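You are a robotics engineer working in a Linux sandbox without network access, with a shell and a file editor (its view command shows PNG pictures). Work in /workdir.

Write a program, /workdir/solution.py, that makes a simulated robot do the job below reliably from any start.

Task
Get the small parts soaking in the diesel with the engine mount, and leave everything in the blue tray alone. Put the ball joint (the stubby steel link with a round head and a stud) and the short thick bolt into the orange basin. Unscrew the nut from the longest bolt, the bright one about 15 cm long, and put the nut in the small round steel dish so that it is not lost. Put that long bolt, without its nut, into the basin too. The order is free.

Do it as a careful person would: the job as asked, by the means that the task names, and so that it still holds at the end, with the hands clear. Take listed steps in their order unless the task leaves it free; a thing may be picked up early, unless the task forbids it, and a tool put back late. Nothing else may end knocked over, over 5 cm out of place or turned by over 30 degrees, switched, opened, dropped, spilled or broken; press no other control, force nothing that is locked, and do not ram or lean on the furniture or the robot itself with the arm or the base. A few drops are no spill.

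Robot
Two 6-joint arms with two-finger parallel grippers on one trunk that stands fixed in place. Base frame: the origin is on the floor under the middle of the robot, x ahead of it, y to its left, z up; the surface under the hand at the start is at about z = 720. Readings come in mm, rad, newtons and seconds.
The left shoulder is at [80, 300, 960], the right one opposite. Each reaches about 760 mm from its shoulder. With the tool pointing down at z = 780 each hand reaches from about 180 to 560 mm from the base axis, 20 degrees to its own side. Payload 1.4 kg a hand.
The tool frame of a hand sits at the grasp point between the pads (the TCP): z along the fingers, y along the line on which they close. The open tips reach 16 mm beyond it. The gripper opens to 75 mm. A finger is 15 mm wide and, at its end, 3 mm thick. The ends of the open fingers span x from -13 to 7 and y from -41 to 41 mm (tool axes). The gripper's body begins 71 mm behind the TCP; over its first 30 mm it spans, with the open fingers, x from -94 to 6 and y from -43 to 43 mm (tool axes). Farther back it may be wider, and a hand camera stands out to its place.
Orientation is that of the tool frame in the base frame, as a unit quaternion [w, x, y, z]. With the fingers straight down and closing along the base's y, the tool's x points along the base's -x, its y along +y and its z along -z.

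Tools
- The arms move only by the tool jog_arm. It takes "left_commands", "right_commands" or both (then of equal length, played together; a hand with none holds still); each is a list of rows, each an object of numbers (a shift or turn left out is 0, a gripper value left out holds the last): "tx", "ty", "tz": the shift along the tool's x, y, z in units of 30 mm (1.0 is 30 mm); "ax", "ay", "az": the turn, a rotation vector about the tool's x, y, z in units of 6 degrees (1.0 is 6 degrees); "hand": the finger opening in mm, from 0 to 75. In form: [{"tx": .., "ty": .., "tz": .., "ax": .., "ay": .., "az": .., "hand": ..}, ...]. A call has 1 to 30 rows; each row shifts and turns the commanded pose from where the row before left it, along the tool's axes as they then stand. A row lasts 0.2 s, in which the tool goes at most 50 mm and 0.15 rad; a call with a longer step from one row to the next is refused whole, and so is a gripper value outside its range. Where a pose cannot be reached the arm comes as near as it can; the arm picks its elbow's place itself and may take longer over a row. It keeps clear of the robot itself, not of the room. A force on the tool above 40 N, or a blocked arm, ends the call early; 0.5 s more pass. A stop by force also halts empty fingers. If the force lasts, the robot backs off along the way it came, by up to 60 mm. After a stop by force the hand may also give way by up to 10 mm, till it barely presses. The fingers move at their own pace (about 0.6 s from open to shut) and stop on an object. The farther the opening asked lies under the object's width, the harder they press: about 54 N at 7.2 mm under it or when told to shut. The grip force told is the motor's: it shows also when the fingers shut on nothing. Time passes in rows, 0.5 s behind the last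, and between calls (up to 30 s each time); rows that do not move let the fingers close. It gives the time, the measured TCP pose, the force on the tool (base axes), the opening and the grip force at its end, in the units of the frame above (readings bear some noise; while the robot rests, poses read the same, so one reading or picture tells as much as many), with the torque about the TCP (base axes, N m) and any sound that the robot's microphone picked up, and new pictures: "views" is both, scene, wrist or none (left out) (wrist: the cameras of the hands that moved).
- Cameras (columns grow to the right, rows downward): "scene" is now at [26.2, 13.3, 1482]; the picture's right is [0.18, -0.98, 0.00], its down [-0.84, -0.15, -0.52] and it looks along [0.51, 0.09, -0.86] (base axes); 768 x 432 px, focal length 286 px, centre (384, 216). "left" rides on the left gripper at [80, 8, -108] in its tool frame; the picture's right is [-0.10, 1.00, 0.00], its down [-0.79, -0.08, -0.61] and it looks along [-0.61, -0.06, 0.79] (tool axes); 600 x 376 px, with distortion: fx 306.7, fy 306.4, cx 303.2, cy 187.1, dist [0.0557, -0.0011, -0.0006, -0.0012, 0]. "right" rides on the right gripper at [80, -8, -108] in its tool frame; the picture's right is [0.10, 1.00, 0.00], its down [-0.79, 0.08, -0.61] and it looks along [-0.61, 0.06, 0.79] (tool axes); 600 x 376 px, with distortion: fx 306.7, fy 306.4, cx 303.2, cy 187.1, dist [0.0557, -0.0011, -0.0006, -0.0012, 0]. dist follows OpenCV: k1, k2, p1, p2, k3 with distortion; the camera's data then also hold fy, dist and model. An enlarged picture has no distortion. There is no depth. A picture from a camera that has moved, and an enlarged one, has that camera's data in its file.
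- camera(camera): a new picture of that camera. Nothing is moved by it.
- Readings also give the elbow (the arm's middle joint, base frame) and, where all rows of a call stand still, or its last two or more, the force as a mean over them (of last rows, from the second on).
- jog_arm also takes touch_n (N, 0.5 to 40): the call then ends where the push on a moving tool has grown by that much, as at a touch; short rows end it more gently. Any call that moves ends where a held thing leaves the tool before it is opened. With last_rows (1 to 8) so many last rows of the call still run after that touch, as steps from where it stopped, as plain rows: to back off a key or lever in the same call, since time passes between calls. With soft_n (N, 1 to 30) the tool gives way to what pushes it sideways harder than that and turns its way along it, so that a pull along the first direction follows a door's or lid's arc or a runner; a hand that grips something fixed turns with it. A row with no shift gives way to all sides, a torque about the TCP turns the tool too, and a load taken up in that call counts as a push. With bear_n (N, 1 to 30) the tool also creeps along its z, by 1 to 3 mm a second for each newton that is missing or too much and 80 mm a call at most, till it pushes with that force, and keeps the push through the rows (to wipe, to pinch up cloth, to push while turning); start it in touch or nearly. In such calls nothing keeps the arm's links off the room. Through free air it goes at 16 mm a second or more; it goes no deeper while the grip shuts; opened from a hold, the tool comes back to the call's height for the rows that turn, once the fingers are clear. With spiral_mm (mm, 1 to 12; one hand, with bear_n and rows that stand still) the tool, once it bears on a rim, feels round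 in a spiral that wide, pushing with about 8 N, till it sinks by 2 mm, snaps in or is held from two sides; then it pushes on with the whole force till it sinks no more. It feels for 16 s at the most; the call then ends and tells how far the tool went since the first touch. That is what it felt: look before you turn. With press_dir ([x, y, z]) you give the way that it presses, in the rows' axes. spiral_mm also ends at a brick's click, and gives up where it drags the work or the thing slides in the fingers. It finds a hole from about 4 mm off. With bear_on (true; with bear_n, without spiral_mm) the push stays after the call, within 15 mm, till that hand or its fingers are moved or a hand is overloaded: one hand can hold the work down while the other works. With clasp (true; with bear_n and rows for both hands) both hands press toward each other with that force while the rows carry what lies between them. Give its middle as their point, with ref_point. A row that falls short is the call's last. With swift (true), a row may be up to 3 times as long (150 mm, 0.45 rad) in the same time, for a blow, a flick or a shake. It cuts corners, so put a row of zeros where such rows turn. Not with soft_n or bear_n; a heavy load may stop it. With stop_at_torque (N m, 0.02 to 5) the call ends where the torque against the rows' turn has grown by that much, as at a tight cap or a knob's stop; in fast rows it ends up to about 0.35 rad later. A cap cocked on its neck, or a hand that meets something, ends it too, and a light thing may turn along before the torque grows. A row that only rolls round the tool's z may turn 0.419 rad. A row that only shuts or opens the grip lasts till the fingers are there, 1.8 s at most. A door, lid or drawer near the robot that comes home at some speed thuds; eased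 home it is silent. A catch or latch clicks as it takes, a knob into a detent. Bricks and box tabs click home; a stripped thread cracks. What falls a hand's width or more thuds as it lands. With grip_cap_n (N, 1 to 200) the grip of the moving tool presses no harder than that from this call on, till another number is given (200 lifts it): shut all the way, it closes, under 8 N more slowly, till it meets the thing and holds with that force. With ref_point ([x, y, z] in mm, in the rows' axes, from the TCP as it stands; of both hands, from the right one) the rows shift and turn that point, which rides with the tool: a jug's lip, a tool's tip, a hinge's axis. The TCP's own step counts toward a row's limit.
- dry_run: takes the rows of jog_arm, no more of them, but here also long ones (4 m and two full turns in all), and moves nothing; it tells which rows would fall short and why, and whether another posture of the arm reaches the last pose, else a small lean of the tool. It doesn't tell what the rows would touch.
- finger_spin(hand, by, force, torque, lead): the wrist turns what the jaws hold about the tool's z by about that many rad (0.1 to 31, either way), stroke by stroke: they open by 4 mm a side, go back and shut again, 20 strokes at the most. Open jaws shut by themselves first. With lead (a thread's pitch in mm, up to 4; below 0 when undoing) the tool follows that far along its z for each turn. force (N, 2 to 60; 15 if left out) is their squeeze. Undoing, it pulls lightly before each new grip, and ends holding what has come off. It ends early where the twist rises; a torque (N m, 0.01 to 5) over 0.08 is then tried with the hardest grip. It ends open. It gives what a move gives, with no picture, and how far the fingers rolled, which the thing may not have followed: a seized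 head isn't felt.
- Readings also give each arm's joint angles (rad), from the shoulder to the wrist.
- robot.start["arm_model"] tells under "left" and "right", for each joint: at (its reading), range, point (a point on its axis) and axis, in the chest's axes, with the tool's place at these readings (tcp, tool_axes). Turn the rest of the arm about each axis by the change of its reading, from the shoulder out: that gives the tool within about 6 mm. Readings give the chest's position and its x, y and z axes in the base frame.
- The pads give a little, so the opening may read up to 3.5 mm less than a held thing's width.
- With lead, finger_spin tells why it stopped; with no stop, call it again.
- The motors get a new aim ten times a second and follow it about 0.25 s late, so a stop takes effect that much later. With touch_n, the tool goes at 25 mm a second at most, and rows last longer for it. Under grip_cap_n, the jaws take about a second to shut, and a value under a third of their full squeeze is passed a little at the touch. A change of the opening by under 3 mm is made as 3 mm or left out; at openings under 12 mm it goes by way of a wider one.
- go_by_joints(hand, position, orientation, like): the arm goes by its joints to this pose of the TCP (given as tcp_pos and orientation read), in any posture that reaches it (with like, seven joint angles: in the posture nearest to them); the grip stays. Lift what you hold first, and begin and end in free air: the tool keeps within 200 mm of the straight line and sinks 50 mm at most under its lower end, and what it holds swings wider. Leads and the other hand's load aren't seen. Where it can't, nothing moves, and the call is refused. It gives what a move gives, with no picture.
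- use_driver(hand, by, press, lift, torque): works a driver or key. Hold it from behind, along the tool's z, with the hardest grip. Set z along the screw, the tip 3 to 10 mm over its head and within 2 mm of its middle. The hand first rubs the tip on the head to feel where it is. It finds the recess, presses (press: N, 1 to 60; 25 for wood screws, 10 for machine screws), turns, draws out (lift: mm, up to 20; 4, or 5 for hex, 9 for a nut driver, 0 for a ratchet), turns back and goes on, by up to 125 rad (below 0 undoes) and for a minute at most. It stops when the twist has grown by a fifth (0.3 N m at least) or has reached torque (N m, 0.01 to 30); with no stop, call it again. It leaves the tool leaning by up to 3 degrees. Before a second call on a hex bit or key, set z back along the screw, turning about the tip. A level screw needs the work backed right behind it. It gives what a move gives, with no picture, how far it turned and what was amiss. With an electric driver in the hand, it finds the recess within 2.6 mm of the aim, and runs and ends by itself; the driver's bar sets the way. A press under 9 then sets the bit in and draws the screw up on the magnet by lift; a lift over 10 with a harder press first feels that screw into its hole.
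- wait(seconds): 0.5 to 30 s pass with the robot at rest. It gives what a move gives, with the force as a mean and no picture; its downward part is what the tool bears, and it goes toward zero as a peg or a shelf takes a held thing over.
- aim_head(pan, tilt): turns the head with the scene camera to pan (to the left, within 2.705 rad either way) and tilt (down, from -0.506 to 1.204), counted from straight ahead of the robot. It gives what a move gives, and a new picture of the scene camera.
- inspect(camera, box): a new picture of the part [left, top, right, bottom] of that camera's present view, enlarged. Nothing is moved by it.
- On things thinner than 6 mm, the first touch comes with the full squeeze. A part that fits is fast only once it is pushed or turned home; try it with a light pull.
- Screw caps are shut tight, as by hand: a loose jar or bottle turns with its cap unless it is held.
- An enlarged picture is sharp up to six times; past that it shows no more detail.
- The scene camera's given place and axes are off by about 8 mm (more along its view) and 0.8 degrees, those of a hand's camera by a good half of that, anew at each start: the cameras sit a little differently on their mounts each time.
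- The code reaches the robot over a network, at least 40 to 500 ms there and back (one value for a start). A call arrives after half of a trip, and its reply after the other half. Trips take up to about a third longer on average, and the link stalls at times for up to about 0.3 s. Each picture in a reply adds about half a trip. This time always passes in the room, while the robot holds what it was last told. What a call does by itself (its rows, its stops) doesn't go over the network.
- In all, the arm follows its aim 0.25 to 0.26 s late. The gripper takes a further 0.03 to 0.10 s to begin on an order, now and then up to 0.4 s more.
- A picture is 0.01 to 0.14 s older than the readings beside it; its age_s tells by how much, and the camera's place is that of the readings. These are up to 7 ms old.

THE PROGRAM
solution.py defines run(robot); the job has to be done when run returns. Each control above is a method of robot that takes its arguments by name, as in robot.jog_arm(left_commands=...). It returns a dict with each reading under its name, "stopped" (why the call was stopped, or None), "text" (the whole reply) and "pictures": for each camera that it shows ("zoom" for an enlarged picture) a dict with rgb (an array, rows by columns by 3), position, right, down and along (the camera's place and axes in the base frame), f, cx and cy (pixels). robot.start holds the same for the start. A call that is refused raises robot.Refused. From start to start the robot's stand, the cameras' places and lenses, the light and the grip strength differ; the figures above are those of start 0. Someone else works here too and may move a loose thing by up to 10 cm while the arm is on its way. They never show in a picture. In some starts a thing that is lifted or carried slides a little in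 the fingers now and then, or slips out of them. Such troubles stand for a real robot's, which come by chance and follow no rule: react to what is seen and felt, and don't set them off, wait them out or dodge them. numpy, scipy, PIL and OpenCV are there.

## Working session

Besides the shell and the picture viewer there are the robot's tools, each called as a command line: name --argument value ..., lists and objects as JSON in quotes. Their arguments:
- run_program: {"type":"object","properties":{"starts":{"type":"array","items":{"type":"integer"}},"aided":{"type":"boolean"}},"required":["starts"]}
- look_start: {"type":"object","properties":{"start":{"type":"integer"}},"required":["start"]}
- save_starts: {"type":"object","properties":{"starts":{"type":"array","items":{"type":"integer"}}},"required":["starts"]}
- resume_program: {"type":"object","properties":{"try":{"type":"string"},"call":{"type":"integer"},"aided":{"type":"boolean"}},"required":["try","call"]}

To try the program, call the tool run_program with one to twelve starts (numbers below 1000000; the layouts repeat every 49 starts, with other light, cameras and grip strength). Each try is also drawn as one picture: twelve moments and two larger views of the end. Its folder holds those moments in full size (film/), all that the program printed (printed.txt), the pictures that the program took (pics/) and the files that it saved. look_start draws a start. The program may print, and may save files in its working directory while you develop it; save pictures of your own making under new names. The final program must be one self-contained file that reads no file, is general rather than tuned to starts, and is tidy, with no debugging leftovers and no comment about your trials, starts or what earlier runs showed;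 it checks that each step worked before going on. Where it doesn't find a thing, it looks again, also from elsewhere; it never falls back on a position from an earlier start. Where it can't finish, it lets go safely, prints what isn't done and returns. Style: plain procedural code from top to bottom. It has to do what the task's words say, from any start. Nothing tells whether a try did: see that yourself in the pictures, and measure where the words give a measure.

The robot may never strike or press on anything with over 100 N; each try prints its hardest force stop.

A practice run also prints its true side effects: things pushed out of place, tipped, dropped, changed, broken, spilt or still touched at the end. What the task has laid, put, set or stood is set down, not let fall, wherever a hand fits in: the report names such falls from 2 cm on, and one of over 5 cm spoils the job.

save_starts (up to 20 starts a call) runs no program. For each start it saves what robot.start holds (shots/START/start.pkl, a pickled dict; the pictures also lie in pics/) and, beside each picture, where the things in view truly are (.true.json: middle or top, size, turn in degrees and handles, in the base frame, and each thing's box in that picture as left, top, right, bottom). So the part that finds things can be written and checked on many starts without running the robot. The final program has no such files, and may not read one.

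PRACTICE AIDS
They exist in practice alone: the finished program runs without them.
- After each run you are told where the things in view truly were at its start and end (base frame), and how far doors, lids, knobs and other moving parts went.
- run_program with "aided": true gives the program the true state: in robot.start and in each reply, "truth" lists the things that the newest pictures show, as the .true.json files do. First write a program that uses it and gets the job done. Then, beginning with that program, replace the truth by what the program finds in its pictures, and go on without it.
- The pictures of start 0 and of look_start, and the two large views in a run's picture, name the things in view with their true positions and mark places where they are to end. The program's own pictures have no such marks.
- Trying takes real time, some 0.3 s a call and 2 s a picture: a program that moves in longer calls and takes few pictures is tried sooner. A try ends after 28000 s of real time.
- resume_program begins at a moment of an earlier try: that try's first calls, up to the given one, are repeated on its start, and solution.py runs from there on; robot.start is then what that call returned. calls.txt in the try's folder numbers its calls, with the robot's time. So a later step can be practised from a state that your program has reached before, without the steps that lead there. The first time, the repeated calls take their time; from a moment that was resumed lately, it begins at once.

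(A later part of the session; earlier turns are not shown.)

```bash
cd /workdir; ls; wc -l src/*; cat src/50_handle.py
```

```text
__pycache__
dev
pics
runs
shots
solution.py
src
start0
  141 src/10_head.py
  320 src/20_arm.py
  226 src/30_cam.py
  245 src/40_find.py
  173 src/50_handle.py
  138 src/60_nut.py
  154 src/80_begin.py
 1397 total
# ---------------------------------------------------------------- taking and setting down

def holds(hand):
    return 5 < opening(hand) < 35


def open_for(name, grasp):
    """The opening for a grasp: the less, the more one finger stands higher than the other."""
    return 36 - (24 if "bolt" in name else 10) * abs(grasp[2, 1])


def plan_grasp(hand, name, lying):
    """The best way to grip the lying part across its axis: the tool's pose and the part's pose in it, or None.

    A small part may be taken askew; the closing fingers then turn it straight.
    """
    tips = np.array([(x, y, TIP) for x in (-5, 6) for y in (-8, 8)])
    others = [placed(pose, part_balls(other)) for other, pose in S["lying"].items() if other != name]
    skews = {"nut": range(0, 180, 30), "short bolt": (0, 15, -15, 30, -30), "ball joint": (0, 15, -15)}.get(name, (0,))
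    grips, options = PARTS[name]["grips"], []
    for grip, swing, skew, pitch, lean in product(grips, (0, 180), skews, (0, 12, 24, 36, 44, 50, -15, -30), range(-30, 31, 10)):
        straight = frame(carry(lying, (grip, 0, 0)), about("z", skew) @ lying[:3, :3]) @ frame((-grip, 0, 0))
        upright = about("z", heading(straight[:, 0]) + swing) @ about("x", 180 + lean)
        grasp = backed(frame(carry(lying, (grip, 0, 0)), upright @ about("y", -pitch)), 11)
        grasp = shifted(grasp, upright[:, 2] * (BENCH + 1 - carry(grasp, tips)[:, 2].min()) / upright[2, 2])
        cost = 0.15 * abs(pitch) + abs(lean) * (0.4 + abs(pitch) / 60) + abs(grip - grips[0]) ** 0.75
        cost += (name != "nut") * (abs(skew) * (0.2 + abs(lean * skew) / 3000) + swing / 15)
        cost += 8 * sum(distance(grasp, missed) < 8 and degrees_between(grasp, missed) < 5 for missed in S["missed"])
        fingers = gripper_balls(hand, open_for(name, grasp))
        balls = placed(grasp, fingers)
        gap = min(clearance(balls), 16, *[gap_between(balls, other) + 10 for other in others])
        options.append((gap - cost, gap, cost, grasp, straight, fingers))
    best = (-1000, None)
    for hope, gap, cost, grasp, straight, fingers in sorted(options, key=lambda option: -option[0]):
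        if hope > best[0] and gap > 2:
            gap = min(gap, room_at(hand, grasp, fingers), room_at(hand, backed(grasp, 50), fingers))
            if gap > 2 and gap - cost > best[0]:
                best = (gap - cost, (grasp, inverse(grasp) @ straight))
                S["gap"] = gap
    if best[1]: note("grasp", hand, name, "merit", best[0], "gap", S["gap"], "z", best[1][0][:3, 2], "y", best[1][0][:3, 1], "grip", inverse(best[1][1])[:3, 3])
    return best[1]


def still_there(hand, name, lying):
    """Whether the hand's camera sees the part where the head's camera saw it."""
    view, area = look(hand), area_around(lying[:2, 3], 110)
    score, seen = find_part(name, [view], area, np.ones((220, 220), bool), like=lying)
    aside = np.cross(seen[:3, 3] - lying[:3, 3], unit(lying[:3, 3] - view["pose"][:3, 3]))
    return score > 0.3 and np.linalg.norm(aside) < 7 and (degrees_between(seen, lying) < 18 or name in ("nut", "short bolt"))


def take(hand, name, grasp, in_hand):
    """Takes up a lying part after a last look at it from close by; that look is overruled if the head sees no change.

    A part so far under the basin's rim that only the fingertips' corners get at it is just drawn out, to be taken anew.
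    """
    lying, lean, width = S["lying"][name], abs(grasp[2, 1]), open_for(name, grasp)
    set_grip(hand, width)
    travel(hand, backed(grasp, 50), within=3)
    if distance(lying, S["doubted"]) > 3 and not still_there(hand, name, lying):
        S["doubted"] = lying
        raise Setback("the %s is not where it was" % name)
    above = shifted(grasp, (1.5 + (width / 2 - 7) * lean) * UP)
    line(hand, backed(above, 15), within=1.2)
    line(hand, above, pace=5)
    settle(hand, above, 2.5, tries=2)
    note("above grasp", change_between(hand_pose(hand), above)[:3], S["reading"][hand + "_wrist_force"])
    line(hand, shifted(grasp, -K["press"] * lean * UP), pace=2)
    note("at grasp", change_between(hand_pose(hand), grasp)[:3], S["reading"][hand + "_wrist_force"], S["reading"][hand + "_wrist_torque"])
    set_grip(hand, 0)
    note("gripped", name, opening(hand), change_between(hand_pose(hand), grasp)[:3], S["reading"][hand + "_wrist_force"])
    if not 5 < opening(hand) < 24:
        S["missed"].append(grasp)
        raise Setback("the %s hand missed the %s" % (hand, name))
    outward = np.r_[lying[:2, 3] - S["basin"], 0]
    if lean * abs(grasp[2, 0]) > 0.12 and np.linalg.norm(outward) < 235:
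        drawn = shifted(grasp, 38 * unit(outward) + 3 * UP)
        line(hand, drawn, pace=6)
        return line(hand, shifted(drawn, 25 * UP), pace=8, grip=width)
    S["held"][hand], S["in hand"][hand] = name, in_hand
    del S["lying"][name]
    line(hand, shifted(backed(grasp, 20), 6 * UP), pace=8)


def plan_release(hand, spots, yaws):
    """The best way to lay the held part low and flat at one of the spots (x, y, cost): the tool's pose and its way out."""
    name, load = S["held"][hand], load_balls(hand)
    in_tool = np.vstack([gripper_balls(hand, opening(hand) + 14), load])
    from_middle = inverse(S["in hand"][hand] @ frame(PARTS[name]["middle"]))
    pitches = {"long bolt": (0, 2, -2), "bare bolt": (0, 2, -2), "nut": range(-50, 51, 10)}.get(name, range(-30, 31, 10))
    options = []
    for yaw, pitch, roll in product(yaws, pitches, range(0, 360, 10)):
        turned = frame(axes=about("z", yaw) @ about("y", pitch) @ about("x", roll)) @ from_middle
        for x, y, cost in spots if turned[2, 2] < -0.45 else ():
            balls = placed(shifted(turned, (x, y, 0)), in_tool)
            level = (floor_under(balls) + balls[:, 3] - balls[:, 2]).max() + 1.5
            cost += 6 * turned[2, 2] + 0.6 * balls[-len(load):, 2].max()
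            options += [(cost + height, shifted(turned, (x, y, height))) for height in (level, level + 6)]
    best = (-np.inf, None)
    for cost, tool in sorted(options, key=lambda option: option[0]):
        if 15 - cost < best[0]:
            break
        balls = placed(tool, in_tool)
        gap = min(clearance(balls), 15)
        merit = gap - cost - 0.4 * max([0] + [4 - gap_between(balls, laid) for laid in S["laid"]])
        if gap > 3 and merit > best[0] and room_at(hand, tool, in_tool) > gap - 3:
            for away in unit(np.outer((0, 1, 4), UP) - tool[:3, 2]):
                if min(room_at(hand, shifted(tool, step * away), in_tool) for step in (30, 60, 90)) > gap - 3:
                    best = (merit, (tool, away))
                    S["gap"] = gap
                    break
    if best[1] is None:
        raise Setback("the %s hand has no way to set the %s down" % (hand, name))
    tool, away = best[1]; note("release", hand, name, "gap", S["gap"], "middle", carry(tool @ inverse(from_middle), (0, 0, 0)), "top", placed(tool, load)[:, 2].max(), "axis", (tool @ inverse(from_middle))[:3, 0], "z", tool[:3, 2], "away", away)
    return best[1]


def set_down(hand, tool, away):
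    """Lowers the held part from the start of its way in, lets go and comes out again."""
    line(hand, shifted(tool, 12 * away), pace=15, within=2)
    line(hand, tool, pace=5)
    settle(hand, tool, 4, tries=1)
    if distance(hand_pose(hand), tool) > 20:
        raise Setback("the %s hand does not get down to its place" % hand)
    if not holds(hand):
        raise Setback("the %s is no longer in the %s hand" % (S["held"][hand], hand))
    note("at release", change_between(hand_pose(hand), tool)[:3])
    set_grip(hand, opening(hand) + 14)
    S["held"][hand] = None
    line(hand, shifted(tool, 90 * away), pace=12)


def put_in_basin(hand):
    name, planned_for = S["held"][hand], None
    for _ in range(4):
        if not find_basin() and planned_for is None:
            raise Setback("the basin is not to be seen")
        if S["basin"] is planned_for:
            laid = placed(tool, load_balls(hand))
            set_down(hand, tool, away)
            S["laid"].append(laid)
            return S["delivered"].add(name)
        planned_for = S["basin"]
        spots = [(*carry(S["mount"], (*np.add(SOAKING_PLACES[name], shift), 0))[:2], 0.4 * np.hypot(*shift))
                 for shift in ((0, 0), (-6, 0), (-14, 0), (-4, 12), (-4, -12))]
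        turns = (90, -90, 84, -84, 96, -96) if name == "bare bolt" else range(0, 360, 15)
        tool, away = plan_release(hand, spots, heading(S["mount"][:, 0]) + np.array(turns))
        travel(hand, shifted(tool, 90 * away), within=4)
    raise Setback("the basin keeps moving")


def put_in_dish(hand):
    for _ in range(4):
        planned_for = S["dish"]
        inward = unit(S["model"][hand]["point"][0][:2] - planned_for)
        spots = [(*(planned_for + shift * inward), 0.1 * abs(shift)) for shift in (0, 15, -15, -30)]
        tool, away = plan_release(hand, spots, heading(inward) + np.arange(0, 360, 20))
        travel(hand, shifted(tool, 90 * away), within=4)
        if not (find_dish(hand, area_around(planned_for, 200)) or find_dish("scene", area_around(planned_for, 200))):
            raise Setback("the dish is not to be seen")
        if np.linalg.norm(S["dish"] - planned_for) < 10:
            set_down(hand, tool, away)
            return S["delivered"].add("nut")
    raise Setback("the dish keeps moving")


def put_back(hand):
    """Lays the held part on the free bench, where both hands reach it, its tip towards the robot."""
    tool, away = plan_release(hand, WORK_PLACES + np.r_[S["basin"], 0], range(120, 241, 15))
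    travel(hand, shifted(tool, 90 * away), within=4)
    set_down(hand, tool, away)
```

```bash
cd /workdir; cat src/10_head.py src/20_arm.py src/80_begin.py; cat dev/t30.py; cat dev/build.sh; cat dev/ed.py
```

```text
"""Puts the ball joint, the short bolt and the long bolt in the basin, and the long bolt's nut in the dish.

Lengths are in mm.  A pose is a 4 x 4 matrix in the base frame.
"""
from collections import Counter
from itertools import product

import cv2
import numpy as np
from scipy.ndimage import map_coordinates
from scipy.optimize import least_squares
from scipy.spatial.transform import Rotation

BENCH = 720.0
BENCH_AREA = np.array([250, 750, -560, 560])
HANDS = ("left", "right")
SIDE = {"left": 1, "right": -1}
OTHER = {"left": "right", "right": "left"}
DOWN = np.diag([-1.0, 1.0, -1.0])
UP = np.array([0.0, 0.0, 1.0])
POSE_SCALE = np.array([1, 1, 1, 0.005, 0.005, 0.005])

# The gripper in its tool frame; a finger's y counts outward from its pad.
TIP = 16.0
WRIST_SAG = 0.014
FINGERTIP = np.array([(6, 6.3, -4.3), (6, 2.8, 15.7), (6, 0, 15.7), (-4.6, 0, 15.7), (-14.7, 0.1, 5.7), (-28.7, 0.9, -10.3)])
FINGER_HULL = np.array([(7, -1, 17), (7, 4, 17), (-6, -1, 17), (9, 34, -71), (9, -1, -71), (-94, -1, -71)])
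BODY_HULL = np.array([(x, y, -68) for x in (10, -94) for y in (-80, 80)])

# The upper front edge (x, z) of the beam that bears the shoulders.
BEAM_EDGE = np.array([150, 830])

# The vessels' walls as (radius, height over the bench), and the engine mount as blocks behind its front plate.
BASIN_WALL = [(85, 4), (98, 9), (120, 19), (140, 31), (180, 75), (215, 137)]
DISH_WALL = [(65, 13), (74, 42)]
MOUNT_BLOCKS = np.array([[(0, -42, 0), (58, 42, 70)], [(0, -64, 55), (84, 64, 142)]], float)

# The parts as round pieces (from, to, radius, finish) in their own plane, x pointing to the threaded tip;
# the height of that plane when they lie on the bench; where along x they are gripped; their middle.
BOLT = [((-73, 0), (-66.5, 0), 9.3, "hex"), ((-66.5, 0), (45, 0), 5, "smooth"), ((45, 0), (73, 0), 5, "thread")]
HEXAGON = [(6.5 * np.cos(angle), 6.5 * np.sin(angle)) for angle in np.radians(range(0, 361, 60))]
PARTS = {
    "long bolt": {"pieces": BOLT + [((45, 0), (53.4, 0), 9.3, "hex")], "height": 8.5, "grips": (-45, -10, 25), "middle": (0, 0, 0)},
    "bare bolt": {"pieces": BOLT, "height": 7, "grips": (-45, -10, 25), "middle": (0, 0, 0)},
    "short bolt": {"pieces": [((-21, 0), (-14.5, 0), 9.3, "hex"), ((-14.5, 0), (-2, 0), 5, "smooth"),
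                              ((-2, 0), (21, 0), 5, "thread")], "height": 7, "grips": (3, 13), "middle": (0, 0, 0)},
    "ball joint": {"pieces": [((0, -12), (0, -7), 11.5, "black"), ((0, -7), (0, 12), 13.5, "black"),
                              ((0, 12), (0, 16), 10, "black"), ((0, 16), (0, 32), 5.7, "smooth"),
                              ((0, 32), (0, 49), 4.5, "thread"), ((0, 37), (0, 45), 7.6, "hex"),
                              ((10, 0), (27, 0), 6.5, "smooth"), ((27, 0), (58, 0), 5, "thread"),
                              ((37, 0), (45, 0), 8.7, "hex")], "height": 11, "grips": (40,), "middle": (18, 10, 0)},
    "nut": {"pieces": [((-3, 0), (3, 0), 3, "black"), *((a, b, 3.3, "hex") for a, b in zip(HEXAGON, HEXAGON[1:]))],
            "height": 5, "grips": (0,), "middle": (0, 0, 0)},
}
# A finish's grey, and the strength and relative width of its highlight.
FINISHES = {"smooth": (45, 140, 0.45), "thread": (45, 0, 1), "black": (25, 0, 1), "hex": (55, 105, 0.55)}
NUT_WIDTH, THREAD_PITCH = 17.0, 1.5

# The right tool in the long bolt's frame when it holds the bolt from the side, its camera towards the head.
SIDE_GRIP = np.array([[-1.0, 0, 0, -10], [0, 0, -1, 4], [0, -1, 0, 0], [0, 0, 0, 1]])

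# Where the parts are to lie in the basin, in the mount's axes: in front of its plate, clear of the emery paper.
SOAKING_PLACES = {"bare bolt": (-19, 5), "ball joint": (-58, -12), "short bolt": (-36, -60)}

# Places on the free bench that both hands reach: x and y from the basin's middle, and the cost of choosing each.
WORK_PLACES = [(x, y, 0.03 * np.hypot(x + 213, y - 270)) for x in (-198, -168) for y in (290, 250, 330, 210)]

# Views of the bench beside the basin: x and y from the basin's middle, z, and the tool's yaw, pitch and lean.
CALIBRATION_POSES = [(-240, 330, 820, 0, 0, 0), (-220, 330, 930, 0, 10, 0), (-190, 400, 860, -70, 0, 0),
                     (-190, 330, 880, 70, 0, 0), (-210, 420, 880, 0, -15, 25), (-210, 290, 900, 0, -15, -25),
                     (-225, -260, 870, -135, -28, -52)]

# What the program has read, measured and done so far; filled by run().
S = {}


class Setback(Exception):
    """A step did not work."""


# ---------------------------------------------------------------- geometry

def turn(vector):
    return cv2.Rodrigues(np.asarray(vector, float))[0]


def turn_of(matrix):
    return Rotation.from_matrix(matrix).as_rotvec()


def about(axis, degrees):
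    return turn(np.eye(3)["xyz".index(axis)] * np.radians(degrees))


def frame(place=(0, 0, 0), axes=np.eye(3)):
    pose = np.eye(4)
    pose[:3, :3], pose[:3, 3] = axes, place
    return pose


def inverse(pose):
    return frame(-pose[:3, :3].T @ pose[:3, 3], pose[:3, :3].T)


def carry(pose, points):
    return np.asarray(points, float) @ pose[:3, :3].T + pose[:3, 3]


def shifted(pose, shift):
    return frame(pose[:3, 3] + shift, pose[:3, :3])


def backed(pose, distance):
    return pose @ frame((0, 0, -distance))


def nudged(pose, change):
    """The pose shifted by change[:3] and turned about its own origin by change[3:]."""
    return frame(pose[:3, 3] + change[:3], turn(change[3:]) @ pose[:3, :3])


def change_between(a, b):
    return np.r_[b[:3, 3] - a[:3, 3], turn_of(b[:3, :3] @ a[:3, :3].T)]


def distance(a, b):
    return np.linalg.norm(a[:3, 3] - b[:3, 3])


def degrees_between(a, b):
    return np.degrees(np.linalg.norm(change_between(a, b)[3:]))


def unit(vectors):
    return vectors / np.linalg.norm(vectors, axis=-1, keepdims=True)


def heading(vector):
    return np.degrees(np.arctan2(vector[1], vector[0]))


# ---------------------------------------------------------------- arm model

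def chain(hand, joints, errors=np.zeros(14)):
    """The tool's pose, the joints' axes and the joints' places.

    The errors are those of the joints' zeros, of the shoulder's place and lean, and the wrist's sag.
    """
    model = S["model"][hand]
    angles = joints + errors[:7] - model["at"]
    angles[4] += errors[13] * np.sin(joints[1] + joints[3] + joints[4])
    axes, places = np.zeros((7, 3)), np.zeros((7, 3))
    rotation, shift = turn(errors[10:13]), S["chest"] + errors[7:10]
    for i in range(7):
        axes[i], places[i] = rotation @ model["axis"][i], rotation @ model["point"][i] + shift
        rotation = rotation @ turn(model["axis"][i] * angles[i])
        shift = places[i] - rotation @ model["point"][i]
    return frame(rotation @ model["tcp"] + shift, rotation @ model["tool_axes"].T), axes, places


def joint_limits(hand, spare):
    """The lowest and highest readings that keep the joints off their stops, whatever the errors of their zeros."""
    (low, high), errors, spare = S["model"][hand]["range"].T, S["errors"][hand][:7], spare * (np.arange(7) != 2)
    return low + spare - np.minimum(errors, 0), high - spare - np.maximum(errors, 0)


def gap_to_trunk(hand, joints):
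    """How much nearer the robot would let the camera, the gripper and the forearm come to its shoulders and their beam."""
    tool, _, places = chain(hand, joints)
    points = np.vstack([carry(tool, [(80, 0, -108), (-78, 45, -62), (-78, -45, -62), (-44, 0, -165)]),
                        np.linspace(places[4], places[3], 7)[:4]])
    gaps = np.linalg.norm(np.maximum(points[:, ::2] - BEAM_EDGE, 0), axis=1) - [41, 42, 42, 62, 77, 60, 48, 42]
    return min(gaps.min(), points[0, 0] - BEAM_EDGE[0])


def posture(hand, pose, seed=None, spare=0.1):
    """Joint angles that reach the pose with some travel to spare, or None."""
    if np.linalg.norm(carry(pose, (-44, 0, -165)) - S["chest"] - S["model"][hand]["point"][1]) > 620:
        return None
    low, high = joint_limits(hand, spare)
    low[3] += 0.3 + 2 * spare
    joints = np.array([0, 0.6, 0, 1.6, 0.5, 1.57, 0]) if seed is None else seed
    for _ in range(25):
        tool, axes, places = chain(hand, joints, S["errors"][hand])
        miss = change_between(tool, pose) * [1, 1, 1, 200, 200, 200]
        if np.linalg.norm(miss) < 0.1:
            return joints if gap_to_trunk(hand, joints) > 80 * spare else None
        rate = np.vstack([np.cross(axes, tool[:3, 3] - places).T, 200 * axes.T])
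        step = rate.T @ np.linalg.solve(rate @ rate.T + 25 * np.eye(6), miss)
        joints, before = np.clip(joints + step * min(1, 0.5 / np.abs(step).max()), low, high), joints
        if np.abs(joints - before).max() < 1e-5:
            break
    return None


def joints_of(hand):
    return np.array(S["reading"][hand + "_joint angles"])


def opening(hand):
    return S["reading"][hand + "_gripper_width"]


def read_pose(hand):
    w, x, y, z = S["reading"][hand + "_orientation"]
    return frame(S["reading"][hand + "_tcp_pos"], Rotation.from_quat([x, y, z, w]).as_matrix())


def correction(hand, joints, errors):
    """What takes the pose that the motors report to the pose that the hand really has."""
    return chain(hand, joints, errors)[0] @ inverse(chain(hand, joints)[0])


def hand_pose(hand):
    return correction(hand, joints_of(hand), S["errors"][hand]) @ read_pose(hand)


def held_pose(hand):
    return hand_pose(hand) @ S["in hand"][hand]


# ---------------------------------------------------------------- clearance

def strut(a, b, radius, end_radius=None):
    """Balls (x, y, z, radius) that fill a rod from a to b."""
    count = 2 + int(np.linalg.norm(np.subtract(b, a)) / max(radius, 12))
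    return np.linspace([*a, radius], [*b, end_radius or radius], count)


def placed(pose, balls):
    return np.c_[carry(pose, balls[:, :3]), balls[:, 3]]


def part_balls(name):
    return np.vstack([strut((*start, 0), (*end, 0), radius) for start, end, radius, _ in PARTS[name]["pieces"]])


def load_balls(hand):
    """What the hand holds, in its tool frame."""
    name = S["held"][hand]
    return placed(S["in hand"][hand], part_balls(name)) if name else np.zeros((0, 4))


def gripper_balls(hand, width):
    rods = [strut((-8, -28, -86), (-8, 28, -86), 17), strut((-80, -28, -86), (-80, 28, -86), 17),
            strut((-44, 0, -110), (-44, 0, -165), 36), strut((-15, 0, -120), (80, 0, -118), 10),
            [[88, 8 * SIDE[hand], -118, 22]]]
    for side in (1, -1):
        tip, root = side * (width / 2 + 2), side * (width / 2 + 16)
        rods += [strut((3, tip, 12), (-6, root, -62), 3.5, 14), strut((-3, tip, 12), (-72, root, -62), 3.5, 14),
                 strut((-6, root, -62), (-78, root, -62), 14), strut((-8, 28 * side, -86), (-80, 28 * side, -86), 17)]
    return np.vstack(rods)


def arm_balls(hand, joints, in_tool):
    """The forearm and the wrist in this posture, with balls that ride on the tool."""
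    tool, _, places = chain(hand, joints, S["errors"][hand])
    wrist = carry(tool, (-44, 0, -165))
    return np.vstack([placed(tool, in_tool), strut(places[3], places[4], 45),
                      strut(places[4], places[5], 40), strut(wrist, wrist + 1.5 * (places[5] - wrist), 36)])


def gap_to_bowl(balls, middle, profile):
    """Distances of balls from a wall of revolution, given as (radius, height) corners."""
    points = np.c_[np.linalg.norm(balls[:, :2] - middle, axis=1), balls[:, 2] - BENCH][:, None]
    start, along = np.array(profile[:-1], float), np.diff(profile, axis=0)
    part = np.clip(((points - start) * along).sum(2) / (along ** 2).sum(1), 0, 1)
    return np.linalg.norm(points - start - part[..., None] * along, axis=2).min(1) - balls[:, 3]


def gap_to_mount(balls):
    inside = carry(inverse(S["mount"]), balls[:, :3])
    gaps = [np.linalg.norm(np.maximum(np.maximum(low - inside, inside - high), 0), axis=1) for low, high in MOUNT_BLOCKS]
    return np.min(gaps, axis=0) - balls[:, 3]


def gap_between(some, others):
    return (np.linalg.norm(some[:, None, :3] - others[:, :3], axis=2) - some[:, 3:] - others[:, 3]).min()


def floor_under(points):
    """The height of the bench, or of a vessel's floor, under these points."""
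    floor = np.zeros(len(points))
    for middle, profile in ((S["basin"], BASIN_WALL[:4]), (S["dish"], DISH_WALL[:1])):
        floor += np.interp(np.linalg.norm(points[:, :2] - middle, axis=1), *zip(*profile), right=0)
    return BENCH + floor


def clearance(balls):
    """The least distance of the balls from the room; fingertips and parts may come down to the floor."""
    bulky = balls[balls[:, 3] >= 14]
    return min(gap_to_mount(balls).min(), gap_to_bowl(balls, S["dish"], DISH_WALL).min(),
               gap_to_bowl(balls, S["basin"], BASIN_WALL[3:]).min() - 5,
               (bulky[:, 2] - bulky[:, 3] - floor_under(bulky)).min() + 5)


def room_at(hand, pose, in_tool):
    """The arm's clearance with the tool at this pose; far below zero if it is out of reach."""
    joints = posture(hand, pose)
    return -1000 if joints is None else clearance(arm_balls(hand, joints, in_tool))


# ---------------------------------------------------------------- motion

def act(tool, **arguments):
    try:
        reply = getattr(S["robot"], tool)(**arguments)
    except S["robot"].Refused as refusal:
        raise Setback("%s was refused: %s" % (tool, refusal))
    if "left_tcp_pos" in reply:
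        S["reading"] = reply
    return reply


def row_for(change, aim):
    step = np.r_[change[:3] @ aim[:3, :3] / 30, np.degrees(change[3:]) @ aim[:3, :3] / 6]
    return dict(zip(("tx", "ty", "tz", "ax", "ay", "az"), step.tolist()))


def follow(hand, poses, pace, grip=None, swift=False):
    """Sets the grip, then leads the command through these poses, as the motors count them."""
    rows, poses = [] if grip is None else [{"hand": float(grip)}], list(poses)
    while rows or poses:
        aim = S["aim"][hand]
        while poses and len(rows) < 29:
            change = change_between(aim, poses[0])
            count = int(max(np.linalg.norm(change[:3]) / pace, np.linalg.norm(change[3:]) / (0.42 if swift else 0.13))) + 1
            rows.append(row_for(change / count, aim))
            aim, poses = nudged(aim, change / count), poses[count == 1:]
        stopped = act("jog_arm", **{hand + "_commands": rows + [{"tz": 0.0}]}, swift=swift)["stopped"]
        S["aim"][hand], rows = read_pose(hand) if stopped else aim, []
        arrived = distance(read_pose(hand), aim) < 45 and degrees_between(read_pose(hand), aim) < 6
        if stopped and not (arrived and "blocked" in stopped):
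            raise Setback("the %s hand was stopped: %s" % (hand, stopped))
    if distance(read_pose(hand), S["aim"][hand]) > 25:
        rest = row_for(change_between(read_pose(hand), S["aim"][hand]), read_pose(hand))
        if "fall short" in act("dry_run", **{hand + "_commands": [rest]})["text"]:
            note("ASTRAY", hand, change_between(read_pose(hand), S["aim"][hand]), joints_of(hand))
            S["aim"][hand] = read_pose(hand)


def as_read(hand, poses):
    """What the motors will report along this path of true poses."""
    joints, path = joints_of(hand), []
    for pose in poses:
        joints = posture(hand, pose, joints, spare=0.02)
        if joints is None:
            raise Setback("the %s hand cannot reach a pose that it needs" % hand)
        path.append(inverse(correction(hand, joints, S["errors"][hand])) @ pose)
    return path


def settle(hand, pose, within, tries=4):
    """Takes up the lag of the soft joints, and keeps the allowance for the moves that follow."""
    wanted = as_read(hand, [pose])[0]
    for _ in range(tries):
        if distance(read_pose(hand), wanted) < within and degrees_between(read_pose(hand), wanted) < 1.2:
            break
        follow(hand, [nudged(S["aim"][hand], 0.85 * change_between(read_pose(hand), wanted))], 15)
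    S["aim"][hand] = wanted


def line(hand, pose, pace=25, within=None, grip=None):
    follow(hand, as_read(hand, [pose]), pace, grip)
    if within:
        settle(hand, pose, within)


def set_grip(hand, width):
    follow(hand, [], 1, width)
    return opening(hand)


def sweep(start, end):
    return np.linspace(start, end, 2 + int(np.abs(end - start).max() / 0.07))[1:]


def detours(hand, joints):
    """Postures around this one: swung aside, raised or drawn in, or with the tool shifted up and away from the basin."""
    low, high = joint_limits(hand, 0.03)
    tool = chain(hand, joints, S["errors"][hand])[0]
    outward, aside = np.r_[unit(tool[:2, 3] - S["basin"]), 0], np.array([0, SIDE[hand], 0])
    shifts = [way + height * UP for way in (0, 45 * outward, 60 * aside, 130 * aside) for height in (30, 90, 170)]
    moved = [posture(hand, shifted(tool, shift), joints, spare=0.03) for shift in shifts]
    return [via for via in moved if via is not None] + [
        np.clip(joints + [swing, shoulder, 0, elbow, -shoulder - elbow, 0, 0], low, high)
        for swing, shoulder, elbow in product((0, 0.15, -0.15), (0, -0.12, -0.25, -0.45), (0, 0.2, -0.12, -0.25, -0.45))]


def plan_way(hand, start, end, margin, retreat):
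    """The shortest way, as postures, that keeps the arm and its load clear by the margin (by less near its ends), or None.

    The load comes no nearer to the bench's edge than at the way's ends, but for the retreat.
    """
    in_tool, other_tool = (np.vstack([gripper_balls(h, opening(h)), load_balls(h)]) for h in (hand, OTHER[hand]))
    other_arm = arm_balls(OTHER[hand], joints_of(OTHER[hand]), other_tool)

    def room(joints):
        balls = arm_balls(hand, joints, in_tool)
        return min(clearance(balls), gap_between(balls, other_arm), (balls[:, 2] - balls[:, 3]).min() - BENCH + 15)

    def clear(way):
        for joints in [*way[2::5], *way]:
            tool = chain(hand, joints)[0]
            if gap_to_trunk(hand, joints) < to_trunk:
                return False
            if S["held"][hand] and tool[0, 3] < min(at[0, 3] for _, at in ends) - retreat:
                return False
            if room(joints) < min(margin, *[gap - 5 + margin / 150 * distance(at, tool) for gap, at in ends]):
                return False
        return True

    def branches(way):
        longer = [np.vstack([way, sweep(way[-1], via)]) for via in detours(hand, way[-1])]
        return [branch for branch in longer if clear(branch[len(way):])]

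    def ways_out(joints):
        ways = branches([joints])
        if ways and room(joints) < margin:
            ways += branches(max(ways, key=lambda way: min(room(way[-1]), margin) - 0.1 * len(way)))
        tracks = [np.array([chain(hand, joints)[0][:3, 3] for joints in way]) for way in ways]
        return [(np.linalg.norm(np.diff(track, axis=0), axis=1).sum(), track[-1], way) for track, way in zip(tracks, ways)]

    to_trunk = min(4, gap_to_trunk(hand, start) - 1, gap_to_trunk(hand, end) - 1)
    ends = [(room(joints), chain(hand, joints)[0]) for joints in (start, end)]
    if clear(sweep(start, end)):
        return sweep(start, end)
    pairs = [(out + 0.5 * np.linalg.norm(a - b) + back, first, last)
             for (out, a, first), (back, b, last) in product(ways_out(start), ways_out(end))]
    for _, first, last in sorted(pairs, key=lambda pair: pair[0]):
        if clear(sweep(first[-1], last[-1])):
            return np.vstack([first[1:], sweep(first[-1], last[-1]), last[-2::-1]])
    return None


def travel(hand, pose, within=None):
    """Swings the arm to the pose, well clear of everything."""
    end = posture(hand, pose, spare=0.03)
    if end is None:
        raise Setback("the %s hand cannot reach a pose that it needs" % hand)
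    for margin, retreat in (45, 8), (35, 8), (30, 25), (25, 200), (18, 200):
        way = plan_way(hand, joints_of(hand), end, margin, retreat)
        if way is not None:
            break
    else:
        raise Setback("there is no clear way for the %s hand" % hand)
    if margin < 45 or len(way) > 40: note("travel", hand, margin, len(way), "top", max(chain(hand, joints)[0][2, 3] for joints in way))
    follow(hand, [chain(hand, joints)[0] for joints in way], 45)
    if within:
        settle(hand, pose, within)


def parking_pose(hand):
    return frame((300, 520 * SIDE[hand], 960), about("z", 45 * SIDE[hand]) @ DOWN)


def park(hand):
    if distance(hand_pose(hand), parking_pose(hand)) > 40:
        travel(hand, parking_pose(hand))


# ---------------------------------------------------------------- the job

def read_start(robot):
    start = robot.start
    S.clear()
    S.update({"robot": robot, "reading": start, "chest": np.array(start["chest position"], float),
              "model": {hand: {key: np.array(value, float) for key, value in start["arm_model"][hand].items()} for hand in HANDS},
              "lens": {camera: view_from(picture) for camera, picture in start["pictures"].items()},
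              "errors": {hand: np.zeros(14) for hand in HANDS}, "head error": np.zeros(6),
              "to do": ["long bolt", "short bolt", "ball joint"], "held": dict.fromkeys(HANDS), "in hand": {},
              "first place": {}, "lying": {}, "doubted": np.eye(4), "missed": [], "laid": [], "delivered": set()})
    S["aim"] = {hand: read_pose(hand) for hand in HANDS}
    S["eye"] = {hand: inverse(read_pose(hand)) @ S["lens"][hand]["pose"] for hand in HANDS}


def vessels_seen():
    return any(find_basin() for _ in range(3)) and any(find_dish("scene", np.array([400, 950, y, y + 650])) for y in (0, -650, -325))


def find_vessels():
    if not vessels_seen():
        raise Setback("the basin with the engine mount, or the dish, is not to be seen")


def prepare():
    """Clears the head camera's view, calibrates, and notes where the parts lie."""
    for hand in HANDS:
        follow(hand, as_read(hand, [shifted(hand_pose(hand), 70 * UP), parking_pose(hand)]), 45)
    for pan, tilt in (0.0, 1.0), (0.25, 0.85), (-0.25, 0.85), (0.0, 1.15):
        S["lens"]["scene"] = view_from(act("aim_head", pan=pan, tilt=tilt)["pictures"]["scene"])
        if vessels_seen():
            break
    else:
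        raise Setback("the basin with the engine mount, or the dish, was not found")
    tiles = survey()
    calibrate(tiles)
    S["first survey"] = S["last survey"] = tiles = [dict(tile, pose=plain_view("scene")["pose"]) for tile in tiles]
    del S["basin"]
    find_vessels()
    for name in S["to do"]:
        score, lying = find_part(name, tiles, BENCH_AREA, open_bench(tiles[0], BENCH_AREA))
        if score > 0.4:
            S["first place"][name] = S["lying"][name] = lying


def has_arrived(name, tiles):
    return nut_in_dish() if name == "nut" else name in SOAKING_PLACES and new_in_basin(S["last survey"], tiles)


def fetch(name):
    """Looks the bench over with both hands parked, and takes the part up unless it has arrived where it belongs."""
    for hand in HANDS:
        park(hand)
    find_vessels()
    tiles = survey()
    if name in S["delivered"] and has_arrived(name, tiles):
        return S["to do"].remove(name)
    lying = locate(name, tiles)
    if lying is None and name not in S["lying"] and has_arrived(name, tiles):
        return S["to do"].remove(name)
    if lying is None:
        lying = search_with_hands(name)
    if lying is None:
        raise Setback("the %s was not found" % name)
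    S["lying"][name], S["last survey"] = lying, tiles
    for hand in HANDS if name in ("long bolt", "bare bolt", "nut") else HANDS[::-1]:
        plan = plan_grasp(hand, name, lying)
        if plan:
            return take(hand, name, *plan)
    raise Setback("neither hand can reach the %s" % name)


def next_step(name):
    left, right = S["held"]["left"], S["held"]["right"]
    if left == "nut":
        put_in_dish("left")
    elif right in SOAKING_PLACES:
        park("left")
        put_in_basin("right")
    elif right == "long bolt" and np.abs(S["in hand"]["right"] @ SIDE_GRIP - np.eye(4))[:3, :3].max() < 0.1:
        unscrew()
    elif left in ("long bolt", "bare bolt"):
        hand_over()
    elif left or right:
        put_back("left" if left else "right")
    else:
        fetch(name)


def recover():
    """After a setback: feels what the hands still hold, draws them back, and lays the long bolt down to begin it anew."""
    for hand in HANDS:
        if S["held"][hand] and set_grip(hand, 0) < 5:
            print("the %s has slipped from the %s hand" % (S["held"][hand], hand))
            S["held"][hand] = None
    for hand in HANDS:
        away = backed(hand_pose(hand), 55)
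        if not S["held"][hand] and distance(away, parking_pose(hand)) > 100 and posture(hand, away, joints_of(hand), 0.03) is not None:
            line(hand, away, pace=12, grip=38)
    for hand in HANDS:
        name, raised = S["held"][hand], shifted(hand_pose(hand), 25 * UP)
        if name and not S["held"][OTHER[hand]]:
            park(OTHER[hand])
            if raised[2, 3] < BENCH + 130 and room_at(hand, raised, gripper_balls(hand, opening(hand))) > 10:
                line(hand, raised)
            if name == "long bolt" or (hand, name) == ("left", "bare bolt"):
                put_back(hand)


def work():
    """Goes from step to step until each part is done or has met with too many setbacks."""
    setbacks, upset = Counter(), False
    while any(setbacks[name] < 7 for name in S["to do"]):
        name = S["held"]["left"] or S["held"]["right"] or min(S["to do"], key=lambda name: (setbacks[name] + 2) // 4.5)
        setbacks[name] += 0.1
        if setbacks[name] > 12:
            break
        try:
            if upset:
                recover()
            elif setbacks[name] > 7 and name in S["held"].values():
                put_back("left" if S["held"]["left"] else "right")
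            else:
                next_step(name)
            upset = False
            checkpoint("s%d" % CALLS[0])
        except Setback as setback:
            print(setback)
            look("scene"); look("left"); look("right")
            setbacks[name] += 1
            upset = True


def finish():
    """Lays down whatever is still held and parks the hands."""
    for hand in HANDS * 3:
        try:
            if S["held"][hand] and holds(hand):
                put_back(hand)
            park(hand)
        except Setback as setback:
            print(setback)


def run(robot):
    read_start(robot)
    try:
        prepare()
    except Setback as setback:
        print(setback)
    else:
        work()
        finish()
    print("Not done: " + ", ".join(S["to do"]) if S["to do"] else "All done.")
def trial(robot):
    read_start(robot)
    prepare()
    S["to do"] = ["short bolt", "ball joint"]
    work()
    finish()
    print(S["to do"])
#!/bin/bash
# build.sh trial.py : development build
cd /workdir
cat src/*.py | sed 's/^def run(robot)/def real_run(robot)/' > dev/prog.py
cat dev/hooks.py >> dev/prog.py
cat dev/prog.py $1 > solution.py
python3 -m py_compile solution.py
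def sub(path, old, new, count=1):
    path='/workdir/src/'+path
    s=open(path).read(); assert old in s,(path,old); open(path,'w').write(s.replace(old,new,count))
def cut(path,a,b,new):
    path='/workdir/src/'+path
    s=open(path).read(); i=s.index(a); j=s.index(b,i) if b else len(s); open(path,'w').write(s[:i]+new+s[j:])
H,A,C,F,T,N,J='10_head.py','20_arm.py','30_cam.py','40_find.py','50_handle.py','60_nut.py','80_begin.py'
```

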